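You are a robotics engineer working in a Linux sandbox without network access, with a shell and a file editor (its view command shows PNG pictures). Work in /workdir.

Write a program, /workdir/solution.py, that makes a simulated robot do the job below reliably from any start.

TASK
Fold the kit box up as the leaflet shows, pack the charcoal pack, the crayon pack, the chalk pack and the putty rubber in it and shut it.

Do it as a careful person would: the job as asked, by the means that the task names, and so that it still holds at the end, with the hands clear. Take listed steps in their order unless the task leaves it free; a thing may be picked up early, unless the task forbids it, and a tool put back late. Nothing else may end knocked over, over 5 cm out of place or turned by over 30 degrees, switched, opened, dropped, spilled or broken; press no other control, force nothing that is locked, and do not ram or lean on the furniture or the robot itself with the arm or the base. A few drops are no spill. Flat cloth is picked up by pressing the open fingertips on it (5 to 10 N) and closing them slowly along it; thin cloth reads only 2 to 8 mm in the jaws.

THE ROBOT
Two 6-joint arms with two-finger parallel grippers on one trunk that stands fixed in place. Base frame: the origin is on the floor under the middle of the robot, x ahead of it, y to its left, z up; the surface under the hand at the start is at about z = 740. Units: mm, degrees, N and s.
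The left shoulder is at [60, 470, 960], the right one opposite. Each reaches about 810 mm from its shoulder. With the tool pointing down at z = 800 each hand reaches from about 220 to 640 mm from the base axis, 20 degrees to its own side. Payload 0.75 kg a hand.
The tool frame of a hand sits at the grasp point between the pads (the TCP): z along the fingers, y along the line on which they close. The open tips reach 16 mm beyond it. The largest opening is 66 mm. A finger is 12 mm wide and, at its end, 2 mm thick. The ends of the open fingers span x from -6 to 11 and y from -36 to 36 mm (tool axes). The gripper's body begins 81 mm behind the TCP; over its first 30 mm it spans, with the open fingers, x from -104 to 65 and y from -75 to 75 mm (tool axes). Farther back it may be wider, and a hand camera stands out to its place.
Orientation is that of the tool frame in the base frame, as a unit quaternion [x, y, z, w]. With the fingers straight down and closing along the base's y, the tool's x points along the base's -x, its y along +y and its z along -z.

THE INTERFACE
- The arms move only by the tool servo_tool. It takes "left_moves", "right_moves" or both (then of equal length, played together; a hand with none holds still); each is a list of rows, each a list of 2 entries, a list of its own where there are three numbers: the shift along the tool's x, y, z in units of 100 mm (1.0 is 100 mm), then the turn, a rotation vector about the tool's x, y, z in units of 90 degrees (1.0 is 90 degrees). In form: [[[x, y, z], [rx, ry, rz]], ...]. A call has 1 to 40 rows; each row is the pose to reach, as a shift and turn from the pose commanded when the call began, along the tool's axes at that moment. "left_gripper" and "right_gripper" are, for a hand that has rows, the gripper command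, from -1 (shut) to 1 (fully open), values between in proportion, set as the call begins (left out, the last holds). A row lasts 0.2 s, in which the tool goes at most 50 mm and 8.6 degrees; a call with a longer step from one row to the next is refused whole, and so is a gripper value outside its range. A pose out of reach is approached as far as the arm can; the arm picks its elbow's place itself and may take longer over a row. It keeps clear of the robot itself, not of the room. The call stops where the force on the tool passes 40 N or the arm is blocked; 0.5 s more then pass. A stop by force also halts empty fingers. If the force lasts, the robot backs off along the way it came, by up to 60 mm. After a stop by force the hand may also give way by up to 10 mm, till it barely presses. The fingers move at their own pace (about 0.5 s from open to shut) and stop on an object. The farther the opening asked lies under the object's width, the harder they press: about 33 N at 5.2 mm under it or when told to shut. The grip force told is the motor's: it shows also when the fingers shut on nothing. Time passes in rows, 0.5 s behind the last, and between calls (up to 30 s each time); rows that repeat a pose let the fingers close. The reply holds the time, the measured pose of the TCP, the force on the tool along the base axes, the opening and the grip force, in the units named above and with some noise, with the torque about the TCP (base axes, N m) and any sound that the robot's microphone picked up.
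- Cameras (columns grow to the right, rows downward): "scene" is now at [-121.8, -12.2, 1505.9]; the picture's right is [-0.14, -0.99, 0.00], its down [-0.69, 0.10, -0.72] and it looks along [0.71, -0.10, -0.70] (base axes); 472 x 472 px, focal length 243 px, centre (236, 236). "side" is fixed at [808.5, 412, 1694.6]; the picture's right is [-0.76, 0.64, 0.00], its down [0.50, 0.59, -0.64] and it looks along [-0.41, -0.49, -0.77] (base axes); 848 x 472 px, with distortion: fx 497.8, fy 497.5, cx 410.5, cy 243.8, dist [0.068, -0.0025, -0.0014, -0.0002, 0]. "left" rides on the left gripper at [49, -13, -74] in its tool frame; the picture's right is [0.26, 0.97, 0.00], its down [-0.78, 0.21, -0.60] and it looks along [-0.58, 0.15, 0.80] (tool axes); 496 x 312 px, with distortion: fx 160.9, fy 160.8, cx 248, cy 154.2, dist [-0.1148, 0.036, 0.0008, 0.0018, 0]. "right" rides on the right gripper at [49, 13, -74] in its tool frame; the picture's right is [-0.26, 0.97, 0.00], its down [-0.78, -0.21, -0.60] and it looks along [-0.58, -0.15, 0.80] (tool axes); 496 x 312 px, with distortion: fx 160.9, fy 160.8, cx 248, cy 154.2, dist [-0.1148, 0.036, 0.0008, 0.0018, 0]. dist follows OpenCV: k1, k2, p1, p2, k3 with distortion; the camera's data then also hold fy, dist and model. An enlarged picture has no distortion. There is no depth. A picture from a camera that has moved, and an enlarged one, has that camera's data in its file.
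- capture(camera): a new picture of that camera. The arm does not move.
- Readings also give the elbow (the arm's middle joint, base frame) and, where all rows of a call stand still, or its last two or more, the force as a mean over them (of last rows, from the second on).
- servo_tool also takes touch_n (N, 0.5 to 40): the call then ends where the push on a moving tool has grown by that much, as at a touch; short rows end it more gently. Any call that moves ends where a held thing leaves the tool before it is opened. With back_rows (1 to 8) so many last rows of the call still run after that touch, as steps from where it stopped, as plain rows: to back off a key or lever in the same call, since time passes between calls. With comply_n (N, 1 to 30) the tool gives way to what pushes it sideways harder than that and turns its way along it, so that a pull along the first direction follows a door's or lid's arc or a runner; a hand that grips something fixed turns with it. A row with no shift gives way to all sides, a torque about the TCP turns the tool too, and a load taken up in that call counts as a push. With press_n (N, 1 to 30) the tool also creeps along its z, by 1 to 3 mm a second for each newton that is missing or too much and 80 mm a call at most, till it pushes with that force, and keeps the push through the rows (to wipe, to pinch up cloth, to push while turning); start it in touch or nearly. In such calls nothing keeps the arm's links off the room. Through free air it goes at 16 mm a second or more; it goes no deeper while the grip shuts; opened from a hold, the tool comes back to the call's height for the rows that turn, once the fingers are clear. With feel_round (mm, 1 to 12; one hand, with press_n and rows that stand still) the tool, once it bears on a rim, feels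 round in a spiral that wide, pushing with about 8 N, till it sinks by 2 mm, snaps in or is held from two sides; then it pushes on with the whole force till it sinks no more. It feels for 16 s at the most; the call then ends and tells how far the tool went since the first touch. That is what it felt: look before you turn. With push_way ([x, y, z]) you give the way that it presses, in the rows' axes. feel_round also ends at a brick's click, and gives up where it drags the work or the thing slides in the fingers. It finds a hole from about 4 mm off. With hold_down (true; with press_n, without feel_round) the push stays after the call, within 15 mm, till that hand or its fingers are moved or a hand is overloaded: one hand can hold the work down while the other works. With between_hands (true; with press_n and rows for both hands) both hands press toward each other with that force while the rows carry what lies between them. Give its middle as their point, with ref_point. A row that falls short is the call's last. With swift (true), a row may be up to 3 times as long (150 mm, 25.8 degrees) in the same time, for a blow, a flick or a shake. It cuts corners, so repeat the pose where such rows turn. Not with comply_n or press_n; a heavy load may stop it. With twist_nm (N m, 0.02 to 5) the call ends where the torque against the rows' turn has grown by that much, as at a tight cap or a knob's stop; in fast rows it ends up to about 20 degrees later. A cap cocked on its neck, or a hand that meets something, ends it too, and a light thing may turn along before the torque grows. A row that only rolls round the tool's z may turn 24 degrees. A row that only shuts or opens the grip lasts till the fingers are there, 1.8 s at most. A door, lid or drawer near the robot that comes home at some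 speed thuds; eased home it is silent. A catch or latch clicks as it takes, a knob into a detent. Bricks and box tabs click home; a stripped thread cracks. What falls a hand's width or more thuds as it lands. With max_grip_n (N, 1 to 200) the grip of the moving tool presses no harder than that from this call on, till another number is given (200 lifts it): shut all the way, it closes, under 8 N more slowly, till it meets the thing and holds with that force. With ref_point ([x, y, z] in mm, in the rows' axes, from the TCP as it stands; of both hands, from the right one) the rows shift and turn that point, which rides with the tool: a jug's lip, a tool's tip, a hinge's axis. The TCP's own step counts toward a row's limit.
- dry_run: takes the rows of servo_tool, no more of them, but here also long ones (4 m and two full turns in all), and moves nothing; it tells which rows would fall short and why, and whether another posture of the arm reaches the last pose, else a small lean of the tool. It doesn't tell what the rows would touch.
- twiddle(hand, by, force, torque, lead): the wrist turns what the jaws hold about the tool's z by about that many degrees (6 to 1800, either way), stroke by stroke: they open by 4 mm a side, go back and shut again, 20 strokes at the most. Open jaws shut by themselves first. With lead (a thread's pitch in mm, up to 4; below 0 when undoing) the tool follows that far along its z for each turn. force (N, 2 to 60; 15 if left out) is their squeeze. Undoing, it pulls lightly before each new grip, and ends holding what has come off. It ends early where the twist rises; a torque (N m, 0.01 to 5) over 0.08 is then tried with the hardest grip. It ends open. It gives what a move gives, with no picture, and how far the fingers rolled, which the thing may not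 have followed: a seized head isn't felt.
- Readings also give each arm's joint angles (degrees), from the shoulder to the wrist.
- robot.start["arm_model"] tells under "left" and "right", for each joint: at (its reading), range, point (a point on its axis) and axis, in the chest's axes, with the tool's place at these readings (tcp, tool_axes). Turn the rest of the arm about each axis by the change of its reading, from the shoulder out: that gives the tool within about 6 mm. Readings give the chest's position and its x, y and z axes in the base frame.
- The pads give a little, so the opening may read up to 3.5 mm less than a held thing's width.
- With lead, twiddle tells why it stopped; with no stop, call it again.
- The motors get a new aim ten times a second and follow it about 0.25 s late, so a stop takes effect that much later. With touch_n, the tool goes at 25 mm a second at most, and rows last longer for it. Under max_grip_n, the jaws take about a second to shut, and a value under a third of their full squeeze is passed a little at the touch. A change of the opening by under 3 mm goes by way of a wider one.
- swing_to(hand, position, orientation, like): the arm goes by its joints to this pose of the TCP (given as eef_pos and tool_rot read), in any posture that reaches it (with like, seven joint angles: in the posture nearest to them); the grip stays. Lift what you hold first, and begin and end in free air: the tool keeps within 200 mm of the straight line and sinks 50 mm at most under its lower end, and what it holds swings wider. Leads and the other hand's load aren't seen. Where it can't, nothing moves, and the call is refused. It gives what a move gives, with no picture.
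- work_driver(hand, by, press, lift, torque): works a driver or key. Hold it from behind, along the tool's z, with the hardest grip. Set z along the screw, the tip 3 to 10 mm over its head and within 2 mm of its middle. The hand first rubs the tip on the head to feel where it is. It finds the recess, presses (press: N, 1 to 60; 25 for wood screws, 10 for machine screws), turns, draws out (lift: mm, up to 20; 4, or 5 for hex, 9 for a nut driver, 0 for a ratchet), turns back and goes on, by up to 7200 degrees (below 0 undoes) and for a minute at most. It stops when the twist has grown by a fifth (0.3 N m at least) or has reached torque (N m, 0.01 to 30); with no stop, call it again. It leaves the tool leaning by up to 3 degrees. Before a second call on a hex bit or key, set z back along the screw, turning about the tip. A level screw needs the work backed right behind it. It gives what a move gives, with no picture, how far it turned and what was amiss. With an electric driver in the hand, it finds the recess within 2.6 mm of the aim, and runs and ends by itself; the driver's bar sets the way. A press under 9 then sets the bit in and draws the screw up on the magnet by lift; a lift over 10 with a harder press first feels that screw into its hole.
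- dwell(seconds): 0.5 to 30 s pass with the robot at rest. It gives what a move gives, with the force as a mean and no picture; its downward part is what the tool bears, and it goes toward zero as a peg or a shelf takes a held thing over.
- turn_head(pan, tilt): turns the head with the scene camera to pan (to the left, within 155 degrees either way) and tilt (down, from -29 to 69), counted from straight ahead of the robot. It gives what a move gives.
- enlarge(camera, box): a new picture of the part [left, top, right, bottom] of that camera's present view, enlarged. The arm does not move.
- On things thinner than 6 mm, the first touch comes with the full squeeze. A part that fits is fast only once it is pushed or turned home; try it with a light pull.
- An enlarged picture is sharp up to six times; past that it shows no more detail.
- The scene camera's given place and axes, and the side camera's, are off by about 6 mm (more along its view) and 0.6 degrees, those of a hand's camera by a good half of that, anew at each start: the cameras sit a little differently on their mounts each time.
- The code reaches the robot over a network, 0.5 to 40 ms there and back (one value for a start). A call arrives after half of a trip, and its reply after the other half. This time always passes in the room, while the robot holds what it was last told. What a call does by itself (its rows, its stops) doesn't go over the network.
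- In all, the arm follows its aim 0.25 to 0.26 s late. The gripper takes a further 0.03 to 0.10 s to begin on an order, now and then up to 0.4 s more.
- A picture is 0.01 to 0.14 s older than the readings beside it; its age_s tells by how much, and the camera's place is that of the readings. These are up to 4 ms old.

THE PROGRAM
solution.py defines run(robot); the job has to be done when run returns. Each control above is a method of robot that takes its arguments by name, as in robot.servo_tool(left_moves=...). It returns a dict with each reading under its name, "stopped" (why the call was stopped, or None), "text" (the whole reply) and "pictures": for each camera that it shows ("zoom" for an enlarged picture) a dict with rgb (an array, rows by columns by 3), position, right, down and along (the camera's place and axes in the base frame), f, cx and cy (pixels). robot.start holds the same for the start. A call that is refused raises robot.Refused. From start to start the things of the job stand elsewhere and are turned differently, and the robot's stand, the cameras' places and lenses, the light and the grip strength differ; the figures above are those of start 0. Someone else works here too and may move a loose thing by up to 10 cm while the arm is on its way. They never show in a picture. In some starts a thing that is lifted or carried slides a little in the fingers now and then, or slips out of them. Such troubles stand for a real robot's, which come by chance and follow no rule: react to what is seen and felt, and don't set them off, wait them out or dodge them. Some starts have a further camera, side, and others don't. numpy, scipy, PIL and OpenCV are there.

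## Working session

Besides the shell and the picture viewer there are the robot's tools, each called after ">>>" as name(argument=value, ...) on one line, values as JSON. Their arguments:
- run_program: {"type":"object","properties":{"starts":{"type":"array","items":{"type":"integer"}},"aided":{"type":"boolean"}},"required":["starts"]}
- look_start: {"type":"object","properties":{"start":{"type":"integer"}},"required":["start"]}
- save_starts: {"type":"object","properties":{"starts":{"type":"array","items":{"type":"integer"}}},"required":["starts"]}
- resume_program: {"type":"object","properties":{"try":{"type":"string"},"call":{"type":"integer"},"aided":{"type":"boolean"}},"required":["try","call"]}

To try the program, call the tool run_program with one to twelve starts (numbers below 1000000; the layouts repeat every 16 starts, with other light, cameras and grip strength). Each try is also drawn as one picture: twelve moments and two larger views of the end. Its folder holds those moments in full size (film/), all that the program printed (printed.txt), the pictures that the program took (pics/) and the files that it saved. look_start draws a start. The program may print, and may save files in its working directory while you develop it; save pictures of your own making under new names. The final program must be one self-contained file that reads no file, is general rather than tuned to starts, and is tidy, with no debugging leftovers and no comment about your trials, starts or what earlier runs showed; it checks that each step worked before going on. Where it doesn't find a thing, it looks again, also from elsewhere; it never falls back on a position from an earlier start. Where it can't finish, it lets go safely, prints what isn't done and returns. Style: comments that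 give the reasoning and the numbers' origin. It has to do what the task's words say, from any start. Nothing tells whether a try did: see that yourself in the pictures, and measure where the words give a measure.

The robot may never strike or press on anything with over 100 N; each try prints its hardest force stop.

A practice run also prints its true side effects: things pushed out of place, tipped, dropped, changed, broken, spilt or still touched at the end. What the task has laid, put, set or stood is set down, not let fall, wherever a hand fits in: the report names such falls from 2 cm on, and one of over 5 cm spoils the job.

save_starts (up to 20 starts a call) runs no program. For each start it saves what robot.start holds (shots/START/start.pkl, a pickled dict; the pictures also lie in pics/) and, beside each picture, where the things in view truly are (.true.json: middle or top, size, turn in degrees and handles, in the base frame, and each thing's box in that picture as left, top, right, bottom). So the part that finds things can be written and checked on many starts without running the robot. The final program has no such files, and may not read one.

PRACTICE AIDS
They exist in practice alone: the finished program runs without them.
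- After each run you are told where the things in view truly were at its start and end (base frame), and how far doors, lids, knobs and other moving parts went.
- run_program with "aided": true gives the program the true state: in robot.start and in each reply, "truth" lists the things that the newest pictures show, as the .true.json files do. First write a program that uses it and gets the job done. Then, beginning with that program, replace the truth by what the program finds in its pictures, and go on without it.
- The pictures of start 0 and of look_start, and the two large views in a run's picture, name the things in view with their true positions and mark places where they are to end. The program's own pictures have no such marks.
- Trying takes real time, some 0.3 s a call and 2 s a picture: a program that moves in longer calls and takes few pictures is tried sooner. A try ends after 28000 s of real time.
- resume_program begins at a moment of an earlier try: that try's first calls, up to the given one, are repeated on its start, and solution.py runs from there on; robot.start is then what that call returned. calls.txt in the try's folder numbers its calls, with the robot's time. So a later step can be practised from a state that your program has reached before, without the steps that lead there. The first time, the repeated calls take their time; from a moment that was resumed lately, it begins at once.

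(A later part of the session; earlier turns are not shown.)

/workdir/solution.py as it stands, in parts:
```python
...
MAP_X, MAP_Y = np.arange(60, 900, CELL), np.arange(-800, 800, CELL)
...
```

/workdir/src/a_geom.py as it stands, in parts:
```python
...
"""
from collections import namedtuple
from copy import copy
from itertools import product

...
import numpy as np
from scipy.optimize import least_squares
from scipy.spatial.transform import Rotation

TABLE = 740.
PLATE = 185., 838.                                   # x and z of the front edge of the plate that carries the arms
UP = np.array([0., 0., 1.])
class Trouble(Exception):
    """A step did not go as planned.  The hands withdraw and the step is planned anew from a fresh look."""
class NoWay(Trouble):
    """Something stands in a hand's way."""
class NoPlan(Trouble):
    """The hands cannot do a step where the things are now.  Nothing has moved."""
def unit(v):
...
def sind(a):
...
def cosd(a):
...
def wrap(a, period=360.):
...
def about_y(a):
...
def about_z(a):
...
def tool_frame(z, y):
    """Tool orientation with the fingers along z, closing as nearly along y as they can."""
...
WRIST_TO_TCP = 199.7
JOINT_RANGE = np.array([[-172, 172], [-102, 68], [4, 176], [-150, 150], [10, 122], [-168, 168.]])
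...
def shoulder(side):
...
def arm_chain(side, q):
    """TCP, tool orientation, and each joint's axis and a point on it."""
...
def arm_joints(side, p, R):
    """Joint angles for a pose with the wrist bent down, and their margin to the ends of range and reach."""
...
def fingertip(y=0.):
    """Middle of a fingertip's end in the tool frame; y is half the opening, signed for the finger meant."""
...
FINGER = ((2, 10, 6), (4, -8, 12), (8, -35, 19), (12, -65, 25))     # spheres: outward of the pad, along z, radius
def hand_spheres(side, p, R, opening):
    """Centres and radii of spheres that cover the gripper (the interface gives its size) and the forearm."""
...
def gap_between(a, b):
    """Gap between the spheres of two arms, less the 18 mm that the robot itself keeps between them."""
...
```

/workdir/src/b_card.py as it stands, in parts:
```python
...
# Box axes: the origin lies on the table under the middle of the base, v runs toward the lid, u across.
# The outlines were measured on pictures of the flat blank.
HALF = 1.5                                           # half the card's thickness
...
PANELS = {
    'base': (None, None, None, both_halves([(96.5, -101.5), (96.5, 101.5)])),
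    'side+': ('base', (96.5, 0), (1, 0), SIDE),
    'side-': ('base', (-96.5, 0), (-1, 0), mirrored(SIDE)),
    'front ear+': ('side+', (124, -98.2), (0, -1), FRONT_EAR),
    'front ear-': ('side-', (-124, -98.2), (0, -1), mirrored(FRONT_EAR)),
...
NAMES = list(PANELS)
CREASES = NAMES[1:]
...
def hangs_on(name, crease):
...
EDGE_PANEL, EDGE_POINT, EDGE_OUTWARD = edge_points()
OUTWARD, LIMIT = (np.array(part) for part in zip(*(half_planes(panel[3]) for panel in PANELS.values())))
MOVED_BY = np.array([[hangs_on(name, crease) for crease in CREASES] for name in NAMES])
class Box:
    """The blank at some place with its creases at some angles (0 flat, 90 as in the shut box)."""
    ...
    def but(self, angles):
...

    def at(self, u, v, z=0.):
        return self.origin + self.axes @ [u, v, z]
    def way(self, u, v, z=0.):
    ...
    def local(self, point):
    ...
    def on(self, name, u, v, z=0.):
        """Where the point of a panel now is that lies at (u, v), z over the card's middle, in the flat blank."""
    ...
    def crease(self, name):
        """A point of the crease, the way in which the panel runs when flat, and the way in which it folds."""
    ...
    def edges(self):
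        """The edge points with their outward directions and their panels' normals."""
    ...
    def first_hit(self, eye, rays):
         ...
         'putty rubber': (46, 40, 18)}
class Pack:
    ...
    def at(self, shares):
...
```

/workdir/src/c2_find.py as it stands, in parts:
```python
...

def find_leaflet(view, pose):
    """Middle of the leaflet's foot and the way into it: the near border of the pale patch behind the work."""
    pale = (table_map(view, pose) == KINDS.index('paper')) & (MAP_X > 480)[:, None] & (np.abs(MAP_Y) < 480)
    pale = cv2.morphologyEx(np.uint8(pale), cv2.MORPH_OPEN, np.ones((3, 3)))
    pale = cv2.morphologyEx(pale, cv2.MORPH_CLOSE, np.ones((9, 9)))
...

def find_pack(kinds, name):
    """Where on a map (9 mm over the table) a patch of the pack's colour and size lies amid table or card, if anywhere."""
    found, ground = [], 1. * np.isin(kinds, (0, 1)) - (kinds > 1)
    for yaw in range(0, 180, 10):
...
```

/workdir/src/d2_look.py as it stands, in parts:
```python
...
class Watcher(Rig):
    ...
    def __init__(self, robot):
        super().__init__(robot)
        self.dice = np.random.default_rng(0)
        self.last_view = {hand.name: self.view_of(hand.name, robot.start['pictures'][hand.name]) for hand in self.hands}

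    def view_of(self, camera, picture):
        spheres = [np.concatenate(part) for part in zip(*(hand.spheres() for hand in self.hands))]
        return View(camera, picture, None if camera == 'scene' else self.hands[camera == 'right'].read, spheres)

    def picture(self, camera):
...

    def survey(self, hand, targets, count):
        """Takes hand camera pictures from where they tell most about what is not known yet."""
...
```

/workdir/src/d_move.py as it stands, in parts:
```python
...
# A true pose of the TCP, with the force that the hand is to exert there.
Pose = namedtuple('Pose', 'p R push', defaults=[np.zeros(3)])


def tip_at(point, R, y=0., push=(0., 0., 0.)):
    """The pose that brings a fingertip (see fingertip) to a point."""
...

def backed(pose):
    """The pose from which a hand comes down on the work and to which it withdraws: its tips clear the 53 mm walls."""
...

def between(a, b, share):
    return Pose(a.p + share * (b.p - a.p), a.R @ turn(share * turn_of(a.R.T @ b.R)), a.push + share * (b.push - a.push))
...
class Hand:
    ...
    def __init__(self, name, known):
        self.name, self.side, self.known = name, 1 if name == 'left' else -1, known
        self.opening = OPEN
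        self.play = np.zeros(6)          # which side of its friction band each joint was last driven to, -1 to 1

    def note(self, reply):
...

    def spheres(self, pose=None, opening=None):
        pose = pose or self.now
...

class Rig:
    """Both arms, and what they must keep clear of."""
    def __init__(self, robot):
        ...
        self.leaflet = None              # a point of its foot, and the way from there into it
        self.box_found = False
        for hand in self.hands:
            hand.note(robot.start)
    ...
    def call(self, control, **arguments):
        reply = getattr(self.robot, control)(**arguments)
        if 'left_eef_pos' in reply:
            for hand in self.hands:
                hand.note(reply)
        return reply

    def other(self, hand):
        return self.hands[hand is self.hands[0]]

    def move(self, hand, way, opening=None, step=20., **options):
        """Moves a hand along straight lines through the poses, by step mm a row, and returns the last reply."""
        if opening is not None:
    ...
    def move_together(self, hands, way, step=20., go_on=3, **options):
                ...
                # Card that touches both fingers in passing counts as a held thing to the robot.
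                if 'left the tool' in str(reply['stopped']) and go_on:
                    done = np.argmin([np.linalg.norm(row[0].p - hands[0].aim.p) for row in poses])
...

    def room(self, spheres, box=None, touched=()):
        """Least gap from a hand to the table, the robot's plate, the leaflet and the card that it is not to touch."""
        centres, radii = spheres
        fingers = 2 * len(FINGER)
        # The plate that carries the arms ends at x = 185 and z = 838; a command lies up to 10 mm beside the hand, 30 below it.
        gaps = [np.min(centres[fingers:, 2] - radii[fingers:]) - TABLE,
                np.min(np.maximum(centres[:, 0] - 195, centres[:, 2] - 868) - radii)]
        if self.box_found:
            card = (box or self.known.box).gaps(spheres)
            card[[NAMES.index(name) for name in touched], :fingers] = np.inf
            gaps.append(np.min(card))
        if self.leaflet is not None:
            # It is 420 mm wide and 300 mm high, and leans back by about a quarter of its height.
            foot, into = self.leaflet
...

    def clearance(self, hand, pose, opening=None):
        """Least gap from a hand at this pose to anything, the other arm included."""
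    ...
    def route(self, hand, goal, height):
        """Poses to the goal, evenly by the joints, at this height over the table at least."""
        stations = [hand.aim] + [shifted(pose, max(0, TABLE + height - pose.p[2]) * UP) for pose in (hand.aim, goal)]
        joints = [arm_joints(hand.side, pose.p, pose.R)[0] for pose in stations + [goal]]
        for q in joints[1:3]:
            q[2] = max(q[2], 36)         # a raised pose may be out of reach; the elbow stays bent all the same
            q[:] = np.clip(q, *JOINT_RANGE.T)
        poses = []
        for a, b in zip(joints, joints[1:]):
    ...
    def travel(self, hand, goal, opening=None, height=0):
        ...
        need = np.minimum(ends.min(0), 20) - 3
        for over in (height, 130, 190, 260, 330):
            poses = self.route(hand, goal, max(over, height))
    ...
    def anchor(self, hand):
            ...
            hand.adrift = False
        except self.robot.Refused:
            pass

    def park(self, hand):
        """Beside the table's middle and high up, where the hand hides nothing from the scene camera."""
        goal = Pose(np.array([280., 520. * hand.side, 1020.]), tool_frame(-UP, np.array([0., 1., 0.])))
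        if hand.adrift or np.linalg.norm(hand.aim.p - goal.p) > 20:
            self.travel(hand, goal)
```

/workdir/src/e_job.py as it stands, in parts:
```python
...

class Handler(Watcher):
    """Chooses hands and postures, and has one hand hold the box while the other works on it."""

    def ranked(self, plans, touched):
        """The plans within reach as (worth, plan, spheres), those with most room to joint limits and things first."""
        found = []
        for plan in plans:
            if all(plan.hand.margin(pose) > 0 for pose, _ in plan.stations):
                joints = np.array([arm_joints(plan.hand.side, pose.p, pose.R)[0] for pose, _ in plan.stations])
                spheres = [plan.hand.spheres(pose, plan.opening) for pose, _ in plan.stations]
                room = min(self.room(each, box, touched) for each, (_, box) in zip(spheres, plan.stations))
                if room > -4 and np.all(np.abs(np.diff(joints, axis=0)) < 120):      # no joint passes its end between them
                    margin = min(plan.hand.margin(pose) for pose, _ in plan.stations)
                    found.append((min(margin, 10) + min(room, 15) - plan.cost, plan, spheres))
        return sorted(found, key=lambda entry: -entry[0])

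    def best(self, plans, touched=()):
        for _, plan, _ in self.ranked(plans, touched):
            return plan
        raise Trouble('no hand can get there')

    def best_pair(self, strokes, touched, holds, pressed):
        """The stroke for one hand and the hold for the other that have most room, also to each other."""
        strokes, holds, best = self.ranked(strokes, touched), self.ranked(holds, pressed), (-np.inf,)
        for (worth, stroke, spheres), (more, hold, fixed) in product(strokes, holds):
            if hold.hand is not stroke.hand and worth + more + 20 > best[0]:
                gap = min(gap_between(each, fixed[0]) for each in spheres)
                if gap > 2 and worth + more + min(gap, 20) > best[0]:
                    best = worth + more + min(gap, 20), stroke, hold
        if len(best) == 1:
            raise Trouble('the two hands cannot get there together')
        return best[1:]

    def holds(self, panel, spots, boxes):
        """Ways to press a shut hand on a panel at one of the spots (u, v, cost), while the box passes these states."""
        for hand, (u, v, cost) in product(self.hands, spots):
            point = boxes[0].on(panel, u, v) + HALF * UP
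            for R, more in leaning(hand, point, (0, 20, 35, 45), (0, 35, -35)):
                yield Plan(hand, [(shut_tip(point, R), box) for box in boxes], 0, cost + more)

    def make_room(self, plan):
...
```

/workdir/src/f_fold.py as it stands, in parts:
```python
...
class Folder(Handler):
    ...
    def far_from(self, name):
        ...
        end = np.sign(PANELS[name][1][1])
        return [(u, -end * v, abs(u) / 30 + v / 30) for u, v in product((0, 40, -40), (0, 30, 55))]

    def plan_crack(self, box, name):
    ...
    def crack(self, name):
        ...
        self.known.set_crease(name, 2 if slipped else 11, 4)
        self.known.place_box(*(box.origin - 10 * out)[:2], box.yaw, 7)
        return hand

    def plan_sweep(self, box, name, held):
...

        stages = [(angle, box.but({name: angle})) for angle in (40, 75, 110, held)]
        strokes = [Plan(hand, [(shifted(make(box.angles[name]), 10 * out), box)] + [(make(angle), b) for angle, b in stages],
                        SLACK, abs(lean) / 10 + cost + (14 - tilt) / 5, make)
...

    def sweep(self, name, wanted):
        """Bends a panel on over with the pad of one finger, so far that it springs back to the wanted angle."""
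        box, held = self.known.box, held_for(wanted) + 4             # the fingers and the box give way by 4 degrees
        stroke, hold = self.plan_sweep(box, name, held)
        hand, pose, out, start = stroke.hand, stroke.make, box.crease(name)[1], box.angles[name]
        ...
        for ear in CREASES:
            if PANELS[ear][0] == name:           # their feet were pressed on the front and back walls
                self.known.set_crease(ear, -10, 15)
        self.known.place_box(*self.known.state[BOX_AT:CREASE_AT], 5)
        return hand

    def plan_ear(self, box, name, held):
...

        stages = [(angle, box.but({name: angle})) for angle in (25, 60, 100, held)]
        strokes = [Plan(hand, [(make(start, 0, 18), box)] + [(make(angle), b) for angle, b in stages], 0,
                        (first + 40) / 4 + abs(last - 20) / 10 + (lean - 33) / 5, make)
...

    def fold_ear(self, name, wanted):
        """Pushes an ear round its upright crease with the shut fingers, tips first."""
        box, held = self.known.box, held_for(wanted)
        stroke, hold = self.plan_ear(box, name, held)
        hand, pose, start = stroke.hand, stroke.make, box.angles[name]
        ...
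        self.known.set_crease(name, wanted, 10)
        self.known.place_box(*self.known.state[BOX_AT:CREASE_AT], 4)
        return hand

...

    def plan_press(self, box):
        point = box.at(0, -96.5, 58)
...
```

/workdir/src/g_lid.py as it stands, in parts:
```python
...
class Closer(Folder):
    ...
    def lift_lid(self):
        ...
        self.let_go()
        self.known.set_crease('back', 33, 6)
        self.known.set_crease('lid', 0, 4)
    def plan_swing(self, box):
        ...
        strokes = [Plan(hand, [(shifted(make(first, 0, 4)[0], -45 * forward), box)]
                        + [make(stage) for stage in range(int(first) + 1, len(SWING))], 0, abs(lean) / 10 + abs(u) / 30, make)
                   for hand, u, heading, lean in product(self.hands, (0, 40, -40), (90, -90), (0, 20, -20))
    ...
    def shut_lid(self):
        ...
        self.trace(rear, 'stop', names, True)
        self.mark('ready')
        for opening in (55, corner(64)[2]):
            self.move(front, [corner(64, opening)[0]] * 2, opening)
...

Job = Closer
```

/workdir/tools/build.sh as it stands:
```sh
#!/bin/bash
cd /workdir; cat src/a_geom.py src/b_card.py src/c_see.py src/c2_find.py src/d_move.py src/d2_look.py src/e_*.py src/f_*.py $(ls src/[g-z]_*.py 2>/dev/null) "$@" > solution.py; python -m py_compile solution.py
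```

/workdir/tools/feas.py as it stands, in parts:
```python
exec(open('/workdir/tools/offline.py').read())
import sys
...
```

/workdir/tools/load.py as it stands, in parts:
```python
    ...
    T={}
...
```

View /workdir/pics/m.png

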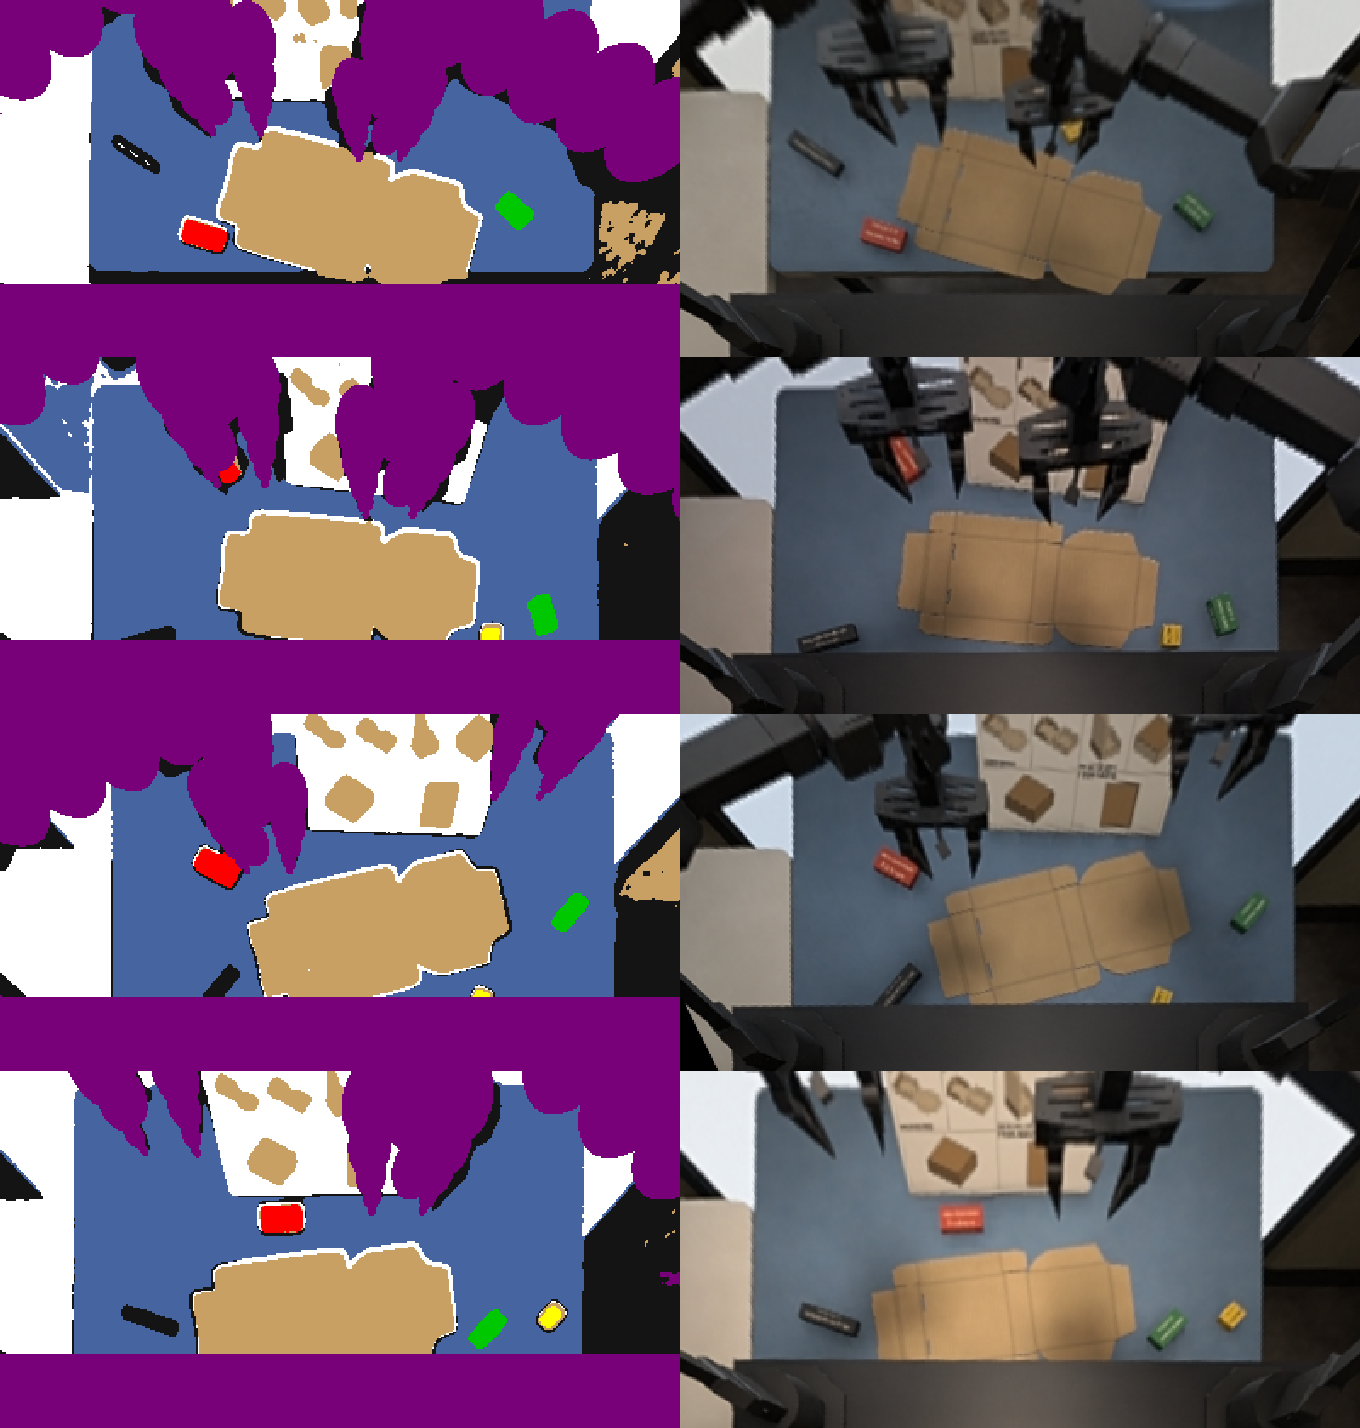

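```bash
cd /workdir && cat > /tmp/t3.py <<'E'
exec(open('/workdir/tools/offline.py').read())
import sys
rows=[]
for n in range(16):
    J=Rig(Fake(n)); st=J.robot.start
    sph=[np.concatenate(part) for part in zip(*(hand.spheres() for hand in J.hands))]
    v=View('scene',st['pictures']['scene'],None,sph)
    K=table_map(v,v.told,0)
    spots = np.dstack([*np.meshgrid(MAP_X, MAP_Y, indexing='ij'), np.full((len(MAP_X), len(MAP_Y)), TABLE)])
    im=sample(v.rgb,v.pixels(v.told,spots)).copy()
    for x in (300,400,500,600,700): im[int((x-60)/4),::4]=(255,255,0)
    for y in (-600,-400,0,400,600): im[::4,int((y+800)/4)]=(255,255,0)
    im=np.ascontiguousarray(im[30:][::-1,::-1]); cv2.putText(im,str(n),(3,20),0,.7,(255,0,0),2); rows.append(im)
    t=(K==1)&(MAP_X<800)[:,None]
    cols=[j for j in range(len(MAP_Y)) if t[:,j].sum()>15]
    near=[MAP_X[t[:,j].argmax()] for j in cols]
    print(n,'y',MAP_Y[cols[0]],MAP_Y[cols[-1]],'near right',np.median(near[10:40]),'left',np.median(near[-60:-30]))
cv2.imwrite('pics/m.png',np.vstack([np.hstack(rows[i:i+4]) for i in range(0,16,4)])[...,::-1])
E
python /tmp/t3.py
```

```text
0 y -720.0 488.0 near right 236.0 left 236.0
1 y -604.0 596.0 near right 264.0 left 266.0
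2 y -756.0 796.0 near right 704.0 left 236.0
3 y -492.0 724.0 near right 236.0 left 236.0
4 y -668.0 560.0 near right 280.0 left 280.0
5 y -512.0 688.0 near right 236.0 left 236.0
6 y -556.0 620.0 near right 240.0 left 240.0
7 y -616.0 756.0 near right 240.0 left 240.0
8 y -656.0 536.0 near right 240.0 left 240.0
9 y -800.0 508.0 near right 410.0 left 240.0
10 y -552.0 628.0 near right 268.0 left 276.0
11 y -596.0 596.0 near right 236.0 left 236.0
12 y -580.0 632.0 near right 240.0 left 240.0
13 y -656.0 540.0 near right 240.0 left 240.0
14 y -704.0 772.0 near right 504.0 left 240.0
15 y -552.0 636.0 near right 236.0 left 236.0
```

View /workdir/pics/m.png

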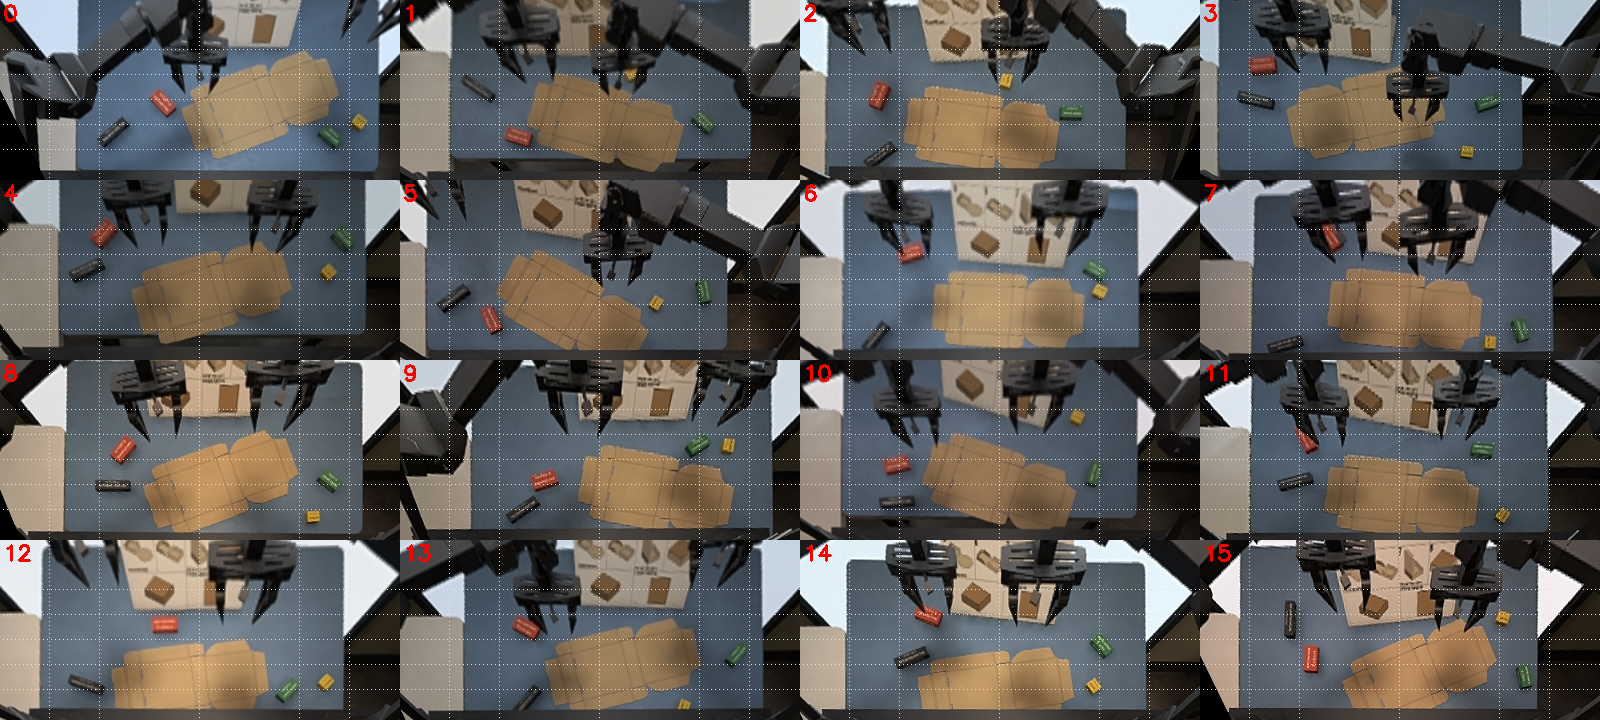

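```bash
cd /workdir && python - <<'E'
p='src/c2_find.py'; s=open(p).read()
s=s.replace("cv2.MORPH_OPEN, np.ones((3, 3)))","cv2.MORPH_OPEN, np.ones((5, 5)))")
s=s.replace('''def find_leaflet(view, pose):''','''def find_table(view, pose):
    """x of the table's near edge (the plate's, if that hides it), and y of its right and left edges."""
    kinds = table_map(view, pose)
    rows = (kinds == 1)[(MAP_X > 290) & (MAP_X < 480)]
    right, left = np.median(MAP_Y[rows.argmax(1)]), np.median(MAP_Y[::-1][rows[:, ::-1].argmax(1)])
    columns = kinds[:, (MAP_Y > right + 30) & (MAP_Y < left - 30)]
    first, first_seen = (columns == 1).argmax(0), (columns >= 0).argmax(0)
    near = MAP_X[int(np.percentile(first, 25))] if np.percentile(first - first_seen, 25) > 1 else PLATE[0]
    return near, right, left


def find_leaflet(view, pose):''')
s=s.replace('''def find_pack(kinds, name):
    """Where on a map (9 mm over the table) a patch of the pack's colour and size lies amid table or card, if anywhere."""
    found, ground''','''def find_pack(kinds, name, table):
    """Where on a map (9 mm over the table) a patch of the pack's colour and size lies amid table or card, if anywhere."""
    kinds = np.where((MAP_X > table[0] + 4)[:, None] & (MAP_Y > table[1] + 4) & (MAP_Y < table[2] - 4), kinds, -1)
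    found, ground''')
open(p,'w').write(s)

p='src/d_move.py'; s=open(p).read()
a=s.index("def backed(pose)"); b=s.index("def between(")
s=s[:a]+s[b:]
s=s.replace('''        self.opening = OPEN
        self.play''','''        self.opening = OPEN
        self.load = None                 # spheres round a pack that it carries, in the tool frame
        self.play''')
a=s.index("    def spheres(self, pose=None"); b=s.index("class Rig:")
s=s[:a]+'''    def in_reach(self, pose):
        """The pose itself if the arm gets there with a little to spare, or else one close by."""
        wrist = pose.p - WRIST_TO_TCP * pose.R[:, 2] - shoulder(self.side)
        q = arm_joints(self.side, pose.p - max(0, np.linalg.norm(wrist) - 594) * unit(wrist), pose.R)[0]
        return Pose(*arm_chain(self.side, np.clip(q, *JOINT_RANGE.T))[:2])

    def backed(self, pose):
        """The pose from which the hand comes down on the work and to which it withdraws: its tips clear the walls."""
        return self.in_reach(shifted(pose, 70 * UP - 15 * pose.R[:, 2]))

    def spheres(self, pose=None, opening=None):
        pose = pose or self.now
        centres, radii = hand_spheres(self.side, pose.p, pose.R, self.opening if opening is None else opening)
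        if self.load is None:
            return centres, radii
        return np.vstack([centres, pose.p + self.load[0] @ pose.R.T]), np.r_[radii, self.load[1]]


'''+s[b:]
s=s.replace('''        self.box_found = False
        for hand''','''        self.table = PLATE[0], -800, 800             # its near, right and left edges
        self.packs = {}                  # those that lie where they were last seen, by name
        self.box_found = False
        self.clicks = 0
        for hand''')
s=s.replace('''        reply = getattr(self.robot, control)(**arguments)
        if 'left_eef_pos' in reply:
''','''        try:
            reply = getattr(self.robot, control)(**arguments)
        except self.robot.Refused as refusal:
            if control == 'servo_tool':
                for hand in self.hands:
                    hand.restart()
            raise Trouble('refused: %s' % refusal)
        self.clicks += sum(line.count('click') for line in reply['text'].split('\\n') if line.startswith('heard'))
        if 'left_eef_pos' in reply:
''')
s=s.replace("        except self.robot.Refused:\n            pass","        except Trouble:\n            pass")
a=s.index("    def room(self"); b=s.index("        if self.leaflet is not None:")
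s=s[:a]+'''    def room(self, spheres, box=None, touched=()):
        """Least gap from a hand to the table, the robot's plate, the leaflet and what else it is not to touch."""
        centres, radii = spheres
        fingers = 2 * len(FINGER)
        # The robot checks its commands against the plate, and they lie up to 10 mm beside the hand and 30 below it.
        gaps = [np.min(centres[fingers:, 2] - radii[fingers:]) - TABLE,
                np.min(np.maximum(centres[:, 0] - PLATE[0] - 10, centres[:, 2] - PLATE[1] - 30) - radii)]
        gaps += [np.min(pack.gaps(spheres)) for name, pack in self.packs.items() if name not in touched]
        if self.box_found:
            card = (box or self.known.box).gaps(spheres)
            card[[name in touched for name in NAMES], :fingers] = np.inf
            gaps.append(np.min(card))
'''+s[b:]
s=s.replace('''        stations = [hand.aim] + [shifted(pose, max(0, TABLE + height - pose.p[2]) * UP) for pose in (hand.aim, goal)]
        joints = [arm_joints(hand.side, pose.p, pose.R)[0] for pose in stations + [goal]]
        for q in joints[1:3]:
            q[2] = max(q[2], 36)         # a raised pose may be out of reach; the elbow stays bent all the same
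            q[:] = np.clip(q, *JOINT_RANGE.T)
''','''        raised = [hand.in_reach(shifted(pose, max(0, TABLE + height - pose.p[2]) * UP)) for pose in (hand.aim, goal)]
        joints = [arm_joints(hand.side, pose.p, pose.R)[0] for pose in [hand.aim, *raised, goal]]
''')
s=s.replace("for over in (height, 130, 190, 260, 330):","for over in (height, 100, 140, 190, 260, 330):")
s=s.replace('''        goal = Pose(np.array([280., 520. * hand.side, 1020.]), tool_frame(-UP, np.array([0., 1., 0.])))
        if hand.adrift or np.linalg.norm(hand.aim.p - goal.p) > 20:
            self.travel(hand, goal)
''','''        q = arm_joints(hand.side, np.array([280., 540. * hand.side, 1030.]), about_y(180))[0]
        goal = Pose(*arm_chain(hand.side, np.r_[q[:5], np.clip(hand.joints[5], -120, 120)])[:2])
        if hand.adrift or np.linalg.norm(hand.aim.p - goal.p) > 20:
            self.travel(hand, goal)

    def park_both(self):
        try:
            self.park(self.hands[0])
        except NoWay:
            pass
        for hand in self.hands[::-1]:
            self.park(hand)
''')
open(p,'w').write(s)

p='src/d2_look.py'; s=open(p).read()
s=s.replace('''        self.dice = np.random.default_rng(0)
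''','''        self.dice = np.random.default_rng(0)
        self.tints = {}                  # the card's colour in each camera
''')
s=s.replace('''        return View(camera, picture, None if camera == 'scene' else self.hands[camera == 'right'].read, spheres)
''','''        joints = None if camera == 'scene' else self.hands[camera == 'right'].read
        return View(camera, picture, joints, spheres, self.tints.get(camera))
''')
a=s.index("    def survey(")
s=s[:a]+'''    def survey(self, hand, targets, count, views):
        """Adds hand camera pictures to the views, taken from where they tell most that is not known yet."""
        information = np.linalg.inv(self.known.cov) + sum(self.known.promise(view) for view in views)
        options = []
        for pose in self.viewpoints(hand, targets, 16 + 4 * count):
            joints = arm_joints(hand.side, pose.p, pose.R)[0]
            view = self.last_view[hand.name].moved(joints - hand.zero, [np.concatenate(part) for part in zip(
                hand.spheres(pose), self.other(hand).spheres())])
            options.append((pose, joints, self.known.promise(view)))
        while options and count:
            worth = [np.linalg.slogdet(information + gain)[1] - np.abs(joints - hand.joints).max() / 150
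                     for _, joints, gain in options]
            pose, _, gain = options.pop(int(np.argmax(worth)))
            try:
                self.travel(hand, pose, OPEN, height=85)
            except NoWay:
                continue
            information, count = information + gain, count - 1
            views.append(self.picture(hand.name))

    def update(self, views, reaches, guesses=None):
        """Corrects the estimate by the views, if much of the outline, lengthwise and across, is where the fit puts it."""
        first = None
        if guesses is not None:
            first = self.known.scan(views, self.known.fit(views, (20, 12, 8))[0], guesses)
            # A crease that is far from where it was meant to be must not be drawn back there.
            for i, name in enumerate(CREASES, CREASE_AT):
                if abs(first[i] - self.known.state[i]) > 2 * np.sqrt(self.known.cov[i, i]) + 3:
                    self.known.set_crease(name, first[i], 8)
        state, cov, wanted, fitting = self.known.fit(views, reaches, first)
        if not all(np.sum(facing[fitting]) > max(8, .4 * np.sum(facing[wanted])) for facing in (ALONG, ~ALONG)):
            return False
        self.known.state, self.known.cov = state, cov
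        return True

    def overview(self):
        """Finds the box anywhere on the table, and the packs that the scene camera sees, with the arms out of the way."""
        self.park_both()
        for tilt in (55, 45, 65):
            self.call('turn_head', pan=0, tilt=tilt)
            view = self.picture('scene')
            pose, box = view.pose(self.known.state), self.known.box
            yaws = box.yaw + np.arange(-48, 49, 3) if self.box_found else np.arange(-180, 180, 3)
            cover, *place = find_box(view, pose, box, yaws)
            if cover > .5:
                self.known.place_box(*place)
                self.box_found = True
                self.table, self.leaflet = find_table(view, pose), find_leaflet(view, pose) or self.leaflet
                self.note_packs(view, PACKS)
                return view
        raise Trouble('the box is not to be seen')

    def note_packs(self, view, names):
        """Enters those of the packs that a view shows elsewhere than they were thought to be, and tells which it shows."""
        kinds = table_map(view, view.pose(self.known.state), 9)
        found = {name: find_pack(kinds, name, self.table) for name in names}
        for name, pack in found.items():
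            if pack and (name not in self.packs or np.linalg.norm((pack.origin - self.packs[name].origin)[:2]) > 25):
                self.packs[name] = self.laid(pack)
        return [name for name in names if found[name]]

    def laid(self, pack):
        """The pack at the height of what it lies on."""
        on_card = np.isfinite(self.known.box.first_hit(pack.origin + 12 * UP, -UP[None])[0])
        return Pack(pack.name, np.r_[pack.origin[:2], TABLE + 2 * HALF * on_card], pack.yaw)

    def calibrate(self):
        """The flat blank is a known pattern: views of it give the joints' zeros and the cameras' places."""
        self.overview()
        box = self.known.box
        views = [self.close_up(box.edges()[0])]
        for hand in self.hands:
            self.survey(hand, [box.at(u, v) for u in (-70, 70) for v in (-120, 0, 150, 300)], 6, views)
            self.park(hand)
        if not self.update(views, (40, 30, 20, 12, 8, 5, 3)):
            raise Trouble('the pictures do not fit the blank')
        self.tints = {camera: np.median([view.tint for view in views if view.camera == camera], 0)
                      for camera in {view.camera for view in views}}
        self.packs = {}
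        self.look()

    def look(self, guesses=()):
        """Measures where the box is and how its creases stand; if the pictures do not fit, with more of them."""
        for count in (1, 2, 3):
            self.overview()
            box = self.known.box
            views = [self.close_up(box.edges()[0])]
            doubt = np.diag(self.known.cov)[CREASE_AT:]
            targets = [box.at(0, 0), box.at(0, 200)] + [box.crease(name)[0] for name, d in zip(CREASES, doubt) if d > 9]
            for hand in self.hands:
                self.survey(hand, targets, count, views)
            if self.update(views, (12, 8, 5, 3), guesses):
                return
            for name in CREASES:
                self.known.loosen(CREASE_AT + CREASES.index(name), 4)
        raise Trouble('the pictures do not fit the box')

    def confirm(self, hand):
        """Before a hand comes down: nobody has moved the box since the last look."""
        before = self.known.box
        views = [self.close_up(before.edges()[0]), self.picture(hand.name)]
        state, _, wanted, fitting = self.known.fit(views, (6, 4, 3))
        moved = np.linalg.norm(box_of(state).edges()[0] - before.edges()[0], axis=1).max()
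        if moved > 6 or any(np.sum(facing[fitting]) < .3 * np.sum(facing[wanted]) - 3 for facing in (ALONG, ~ALONG)):
            raise Trouble('the box has been moved')
'''
open(p,'w').write(s)

p='src/b_card.py'; s=open(p).read()
s=s.replace('''OUTWARD, LIMIT = (''','''ALONG = np.abs(EDGE_OUTWARD[:, 0]) > .7              # the points on edges that run along the blank
OUTWARD, LIMIT = (''')
open(p,'w').write(s)
E
grep -n "backed(" src/*.py | grep -v "def backed" | cut -c1-170; grep -rh "heard" runs/07*/trace.txt runs/06*/trace.txt | sort | uniq -c | head
```

```text
src/e_job.py:92:        if min(gap_between(plan.hand.spheres(pose), other.spheres()) for pose in poses + [backed(poses[0])]) < 90:
src/e_job.py:125:        self.bring([(hold.hand, backed(spot), 0), (stroke.hand, backed(first), stroke.opening)])
src/e_job.py:132:                                        [backed(hand.aim) for hand in self.hands]], 25)
src/e_job.py:149:        self.bring([(hand, backed(way[0]), 0) for hand, way in zip(self.hands, ways)])
src/f_fold.py:56:        self.bring([(hand, backed(start), span)])
src/f_fold.py:72:        self.move(hand, [backed(hand.aim)])
src/f_fold.py:216:        self.bring([(hand, backed(pose), 0) for hand, pose in zip(hands, outer)])
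src/f_fold.py:220:        self.move_together(hands, [outer, [backed(pose) for pose in outer]])
src/f_fold.py:319:        self.held_move(hand, spot, [hand.aim] * 2 + [backed(hand.aim)], OPEN, step=20)
src/f_fold.py:339:        self.move(hand, [top, backed(top)])
      1 TEXT 258 ['heard: click, click']
```

```bash
cd /workdir && python - <<'E'
p='src/d_move.py'; s=open(p).read()
s=s.replace('''        if self.box_found:
            card =''','''        # A fingertip that is to slide on the table must not miss its edge.
        gaps += [tip[0] - self.table[0] - 8 for tip in centres[:fingers:len(FINGER)] if tip[2] < TABLE + 12]
        if self.box_found:
            card =''')
s=s.replace('''        self.box_found = False
        self.clicks''','''        self.stowed = {}                 # place and yaw in box axes of those that are in the box
        self.box_found = False
        self.clicks''')
s=s.replace("if 'left the tool' in str(reply['stopped']) and go_on:","if 'left the tool' in str(reply['stopped']) and go_on and hands[0].load is None:")
a=s.index("        if self.leaflet is not None:"); b=s.index("    def clearance(self")
s=s[:a]+'''        return min(*gaps, self.leaflet_gap(spheres))

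    def leaflet_gap(self, spheres):
        """The leaflet is 420 mm wide and 300 mm high, and leans back by about a quarter of its height."""
        if self.leaflet is None:
            return np.inf
        foot, into = self.leaflet
        off = spheres[0] - foot
        return np.min(np.max([.25 * off[:, 2] - off @ into, off[:, 2] - 300,
                              np.abs(off @ np.cross(UP, into)) - 220], 0) - spheres[1])

'''+s[b:]
open(p,'w').write(s)

p='src/d2_look.py'; s=open(p).read()
s=s.replace("self.note_packs(view, PACKS)","self.note_packs(view, [name for name in PACKS if name not in self.stowed])")
s=s.replace('''            if self.update(views, (12, 8, 5, 3), guesses):
                return
''','''            if self.update(views, (12, 8, 5, 3), guesses):
                box = self.known.box
                self.packs.update({name: Pack(name, box.at(*place), box.yaw + yaw) for name, (place, yaw) in self.stowed.items()})
                return views
''')
open(p,'w').write(s)

p='src/e_job.py'; s=open(p).read()
a=s.index("class Handler(")
s=s[:a]+'''class Handler(Watcher):
    """Chooses hands and postures, and has one hand hold the box while the other works on it."""
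    failures = 0                         # of the present step; the more, the more another posture is left to chance

    def ranked(self, plans, touched):
        """The plans within reach as (worth, plan, spheres), those with most room to joint limits and things first."""
        found = []
        for plan in plans:
            if all(plan.hand.margin(pose) > 0 for pose, _ in plan.stations):
                joints, margins = zip(*(arm_joints(plan.hand.side, pose.p, pose.R) for pose, _ in plan.stations))
                spheres = [plan.hand.spheres(pose, plan.opening) for pose, _ in plan.stations]
                room = min(self.room(each, box, touched) for each, (_, box) in zip(spheres, plan.stations))
                if room > -4 and np.all(np.abs(np.diff(joints, axis=0)) < 120):      # no joint passes its end between them
                    chance = self.dice.normal(0, min(self.failures, 3))
                    found.append((min(*margins, 10) + min(room, 15) - plan.cost + chance, plan, spheres))
        if not found:
            raise NoPlan('no hand can get there')
        return sorted(found, key=lambda entry: -entry[0])

    def best(self, plans, touched=()):
        return self.ranked(plans, touched)[0][1]

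    def best_pair(self, strokes, touched, holds, pressed):
        """The stroke for one hand and the hold for the other that have most room, also to each other."""
        strokes, holds, best = self.ranked(strokes, touched), self.ranked(holds, pressed), (-np.inf,)
        for (worth, stroke, spheres), (more, hold, fixed) in product(strokes[:60], holds):
            if hold.hand is not stroke.hand and worth + more + 20 > best[0]:
                gap = gap_between([np.concatenate(part) for part in zip(*spheres)], fixed[0])
                if gap > 2 and worth + more + min(gap, 20) > best[0]:
                    best = worth + more + min(gap, 20), stroke, hold
        if len(best) == 1:
            raise NoPlan('the two hands cannot get there together')
        return best[1:]

    def holds(self, panel, spots, boxes):
        """Ways to press a shut hand on a panel at one of the spots (u, v, cost), while the box passes these states."""
        for hand, (u, v, cost) in product(self.hands, spots):
            point = boxes[0].on(panel, u, v) + HALF * UP
            for R, more in leaning(hand, point, (0, 20, 35, 45), (0, 35, -35)):
                yield Plan(hand, [(shut_tip(point, R), box) for box in boxes], 0, cost + more)

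    def make_room(self, plan):
        """Parks the other hand unless it is well clear of a plan for one hand."""
        hand, other = plan.hand, self.other(plan.hand)
        poses = [pose for pose, _ in plan.stations]
        if min(gap_between(hand.spheres(pose), other.spheres()) for pose in poses + [hand.backed(poses[0])]) < 90:
            self.park(other)

    def bring(self, goals):
        """Takes hands to their goals (hand, pose, opening) in the order that is free, or else parks one first."""
        waiting = list(goals)
        for attempt in range(6):
            for goal in waiting:
                try:
                    self.travel(*goal)
                except NoWay:
                    continue
                waiting = [other for other in waiting if other is not goal]
                break
            else:
                in_the_way = self.other(waiting[attempt % len(waiting)][0])
                self.park(in_the_way)
                waiting = [goal for goal in goals if goal[0] is in_the_way or any(goal is other for other in waiting)]
            if not waiting:
                return
        raise NoWay("the hands are in each other's way")

    def arrive(self, *goals):
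        """Brings hands over the poses (hand, pose, opening) at which they are to touch the box."""
        self.bring([(hand, hand.backed(pose), opening) for hand, pose, opening in goals])
        self.confirm(goals[0][0])

    def held_move(self, hand, hold, way, opening=None, step=10., **options):
        """Moves a hand while the other presses on the card and takes up most of the sideways push."""
        if opening is not None:
            hand.opening = opening
            options[hand.name + '_gripper'] = float(np.clip(2 * opening / OPEN - 1, -1, 1))
        return self.move_together([hand, self.other(hand)], [
            [pose, hold._replace(push=-HOLD * UP - .6 * pose.push * [1, 1, 0])] for pose in way], step, **options)

    def take_places(self, stroke, hold, first):
        """Brings the holding hand down on the card and the other to the first pose of its stroke."""
        spot = hold.stations[0][0]
        self.arrive((hold.hand, spot, 0), (stroke.hand, first, stroke.opening))
        self.move_together([stroke.hand, hold.hand], [[shifted(first, 8 * UP), shifted(spot, 8 * UP)], [first, spot]], 18)
        self.held_move(stroke.hand, spot, [first])
        return spot

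    def let_go(self):
        self.move_together(self.hands, [[shifted(hand.aim, 0) for hand in self.hands],
                                        [hand.backed(hand.aim) for hand in self.hands]], 25)

    def plan_drag(self, box, goal):
        """For each hand the poses in which it slides its end of the box to the goal."""
        stages, ways = [box.toward(goal, k) for k in np.linspace(0, 1, 4)], []
        for hand in self.hands:
            along = (200, 300)
            if hand.side * box.way(0, -1)[1] > 0:
                along = (-130, -60) if box.angles['front'] < 8 else (-40, 10)
            plans = [Plan(hand, [(shut_tip(b.at(u, v, CARD_TOP), about_z(b.yaw - stages[1].yaw) @ R), b) for b in stages],
                          0, cost + abs(u) / 25 + (v in (-60, 200)))
                     for u, v in product((-55, 0, 55), along) for R, cost in leaning(hand, stages[1].at(u, v), (0, 15, 30))
                     if all(np.min(self.packs[name].gaps((box.at(u, v)[None], 18))) > 0 for name in self.stowed)]
            ways.append([pose for pose, _ in self.best(plans, ['base', 'front', 'lid', *self.stowed]).stations])
        return ways

    def drag(self, goal):
        """Slides the box to a place under one shut hand at each end; fingers hold better on card than card on table."""
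        ways = self.plan_drag(self.known.box, goal)
        self.arrive(*((hand, way[0], 0) for hand, way in zip(self.hands, ways)))
        rows = list(zip(*ways))
        self.move_together(self.hands, [[shifted(pose, 8 * UP) for pose in rows[0]], rows[0]], step=15)
        pulls = [6 * unit(way[-1].p - way[0].p + 1e-6) * min(1, np.linalg.norm(way[-1].p - way[0].p) / 10) for way in ways]
        self.move_together(self.hands, [[pose._replace(push=-15 * UP) for pose in rows[0]]] + [
            [pose._replace(push=pull - 15 * UP) for pose, pull in zip(row, pulls)] for row in rows], step=14)
        for _ in range(2):               # the soft arms lag behind
            pulls = [pull + (pose.p - hand.now.p) * [1, 1, 0] for pull, pose, hand in zip(pulls, rows[-1], self.hands)]
            self.move_together(self.hands, [[pose._replace(push=pull - 15 * UP) for pose, pull in zip(rows[-1], pulls)]] * 2)
        self.let_go()
        self.known.place_box(*goal.origin[:2], goal.yaw, 15)
'''
open(p,'w').write(s)

p='src/b_card.py'; s=open(p).read()
s=s.replace('''    def at(self, u, v, z=0.):''','''    def toward(self, goal, share):
        """The box as it is, slid by a share of the way to another place."""
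        return Box(*(self.origin + share * (goal.origin - self.origin))[:2],
                   self.yaw + share * wrap(goal.yaw - self.yaw), self.angles)

    def at(self, u, v, z=0.):''')
open(p,'w').write(s)

p='src/f_fold.py'; s=open(p).read()
s=s.replace("self.bring([(hand, backed(start), span)])","self.arrive((hand, start, span))")
s=s.replace("self.move(hand, [backed(hand.aim)])","self.move(hand, [hand.backed(hand.aim)])")
s=s.replace("self.bring([(hand, backed(pose), 0) for hand, pose in zip(hands, outer)])","self.arrive(*((hand, pose, 0) for hand, pose in zip(hands, outer)))")
s=s.replace("self.move_together(hands, [outer, [backed(pose) for pose in outer]])","self.move_together(hands, [outer])\n        self.let_go()")
s=s.replace("[hand.aim] * 2 + [backed(hand.aim)]","[hand.aim] * 2 + [hand.backed(hand.aim)]")
s=s.replace("        self.known.place_box(*self.known.state[BOX_AT:CREASE_AT], 5)\n","").replace("        self.known.place_box(*self.known.state[BOX_AT:CREASE_AT], 4)\n","")
s=s.replace("        return hand\n","")
s=s.replace("        self.known.place_box(*(box.origin - 10 * out)[:2], box.yaw, 7)\n","")
s=s.replace('''        return [(u, -end * v, abs(u) / 30 + v / 30) for u, v in product((0, 40, -40), (0, 30, 55))]
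''','''        if self.stowed:                  # the middle row leaves a gap at one end
            return [(u, v, 0) for u, v in product((55, -55), (0, 10, 20))]
        return [(u, -end * v, abs(u) / 30 + v / 30) for u, v in product((0, 40, -40), (0, 30, 55))]
''')
s=s.replace('''        stages = [(angle, box.but({name: angle})) for angle in (40, 75, 110, held)]
''','''        stages = [(angle, box.but({name: angle})) for angle in (40, 75, 110, held) if angle > box.angles[name]]
''')
s=s.replace('''    def sweep(self, name, wanted):
        """Bends a panel on over with the pad of one finger, so far that it springs back to the wanted angle."""
        box, held = self.known.box, held_for(wanted) + 4             # the fingers and the box give way by 4 degrees
''','''    def sweep(self, name, wanted, held):
        """Bends a panel on over with the pad of one finger, so far that it springs back to the wanted angle."""
        box = self.known.box
''')
s=s.replace('''    def fold_ear(self, name, wanted):
        """Pushes an ear round its upright crease with the shut fingers, tips first."""
        box, held = self.known.box, held_for(wanted)
''','''    def fold_ear(self, name, wanted, held):
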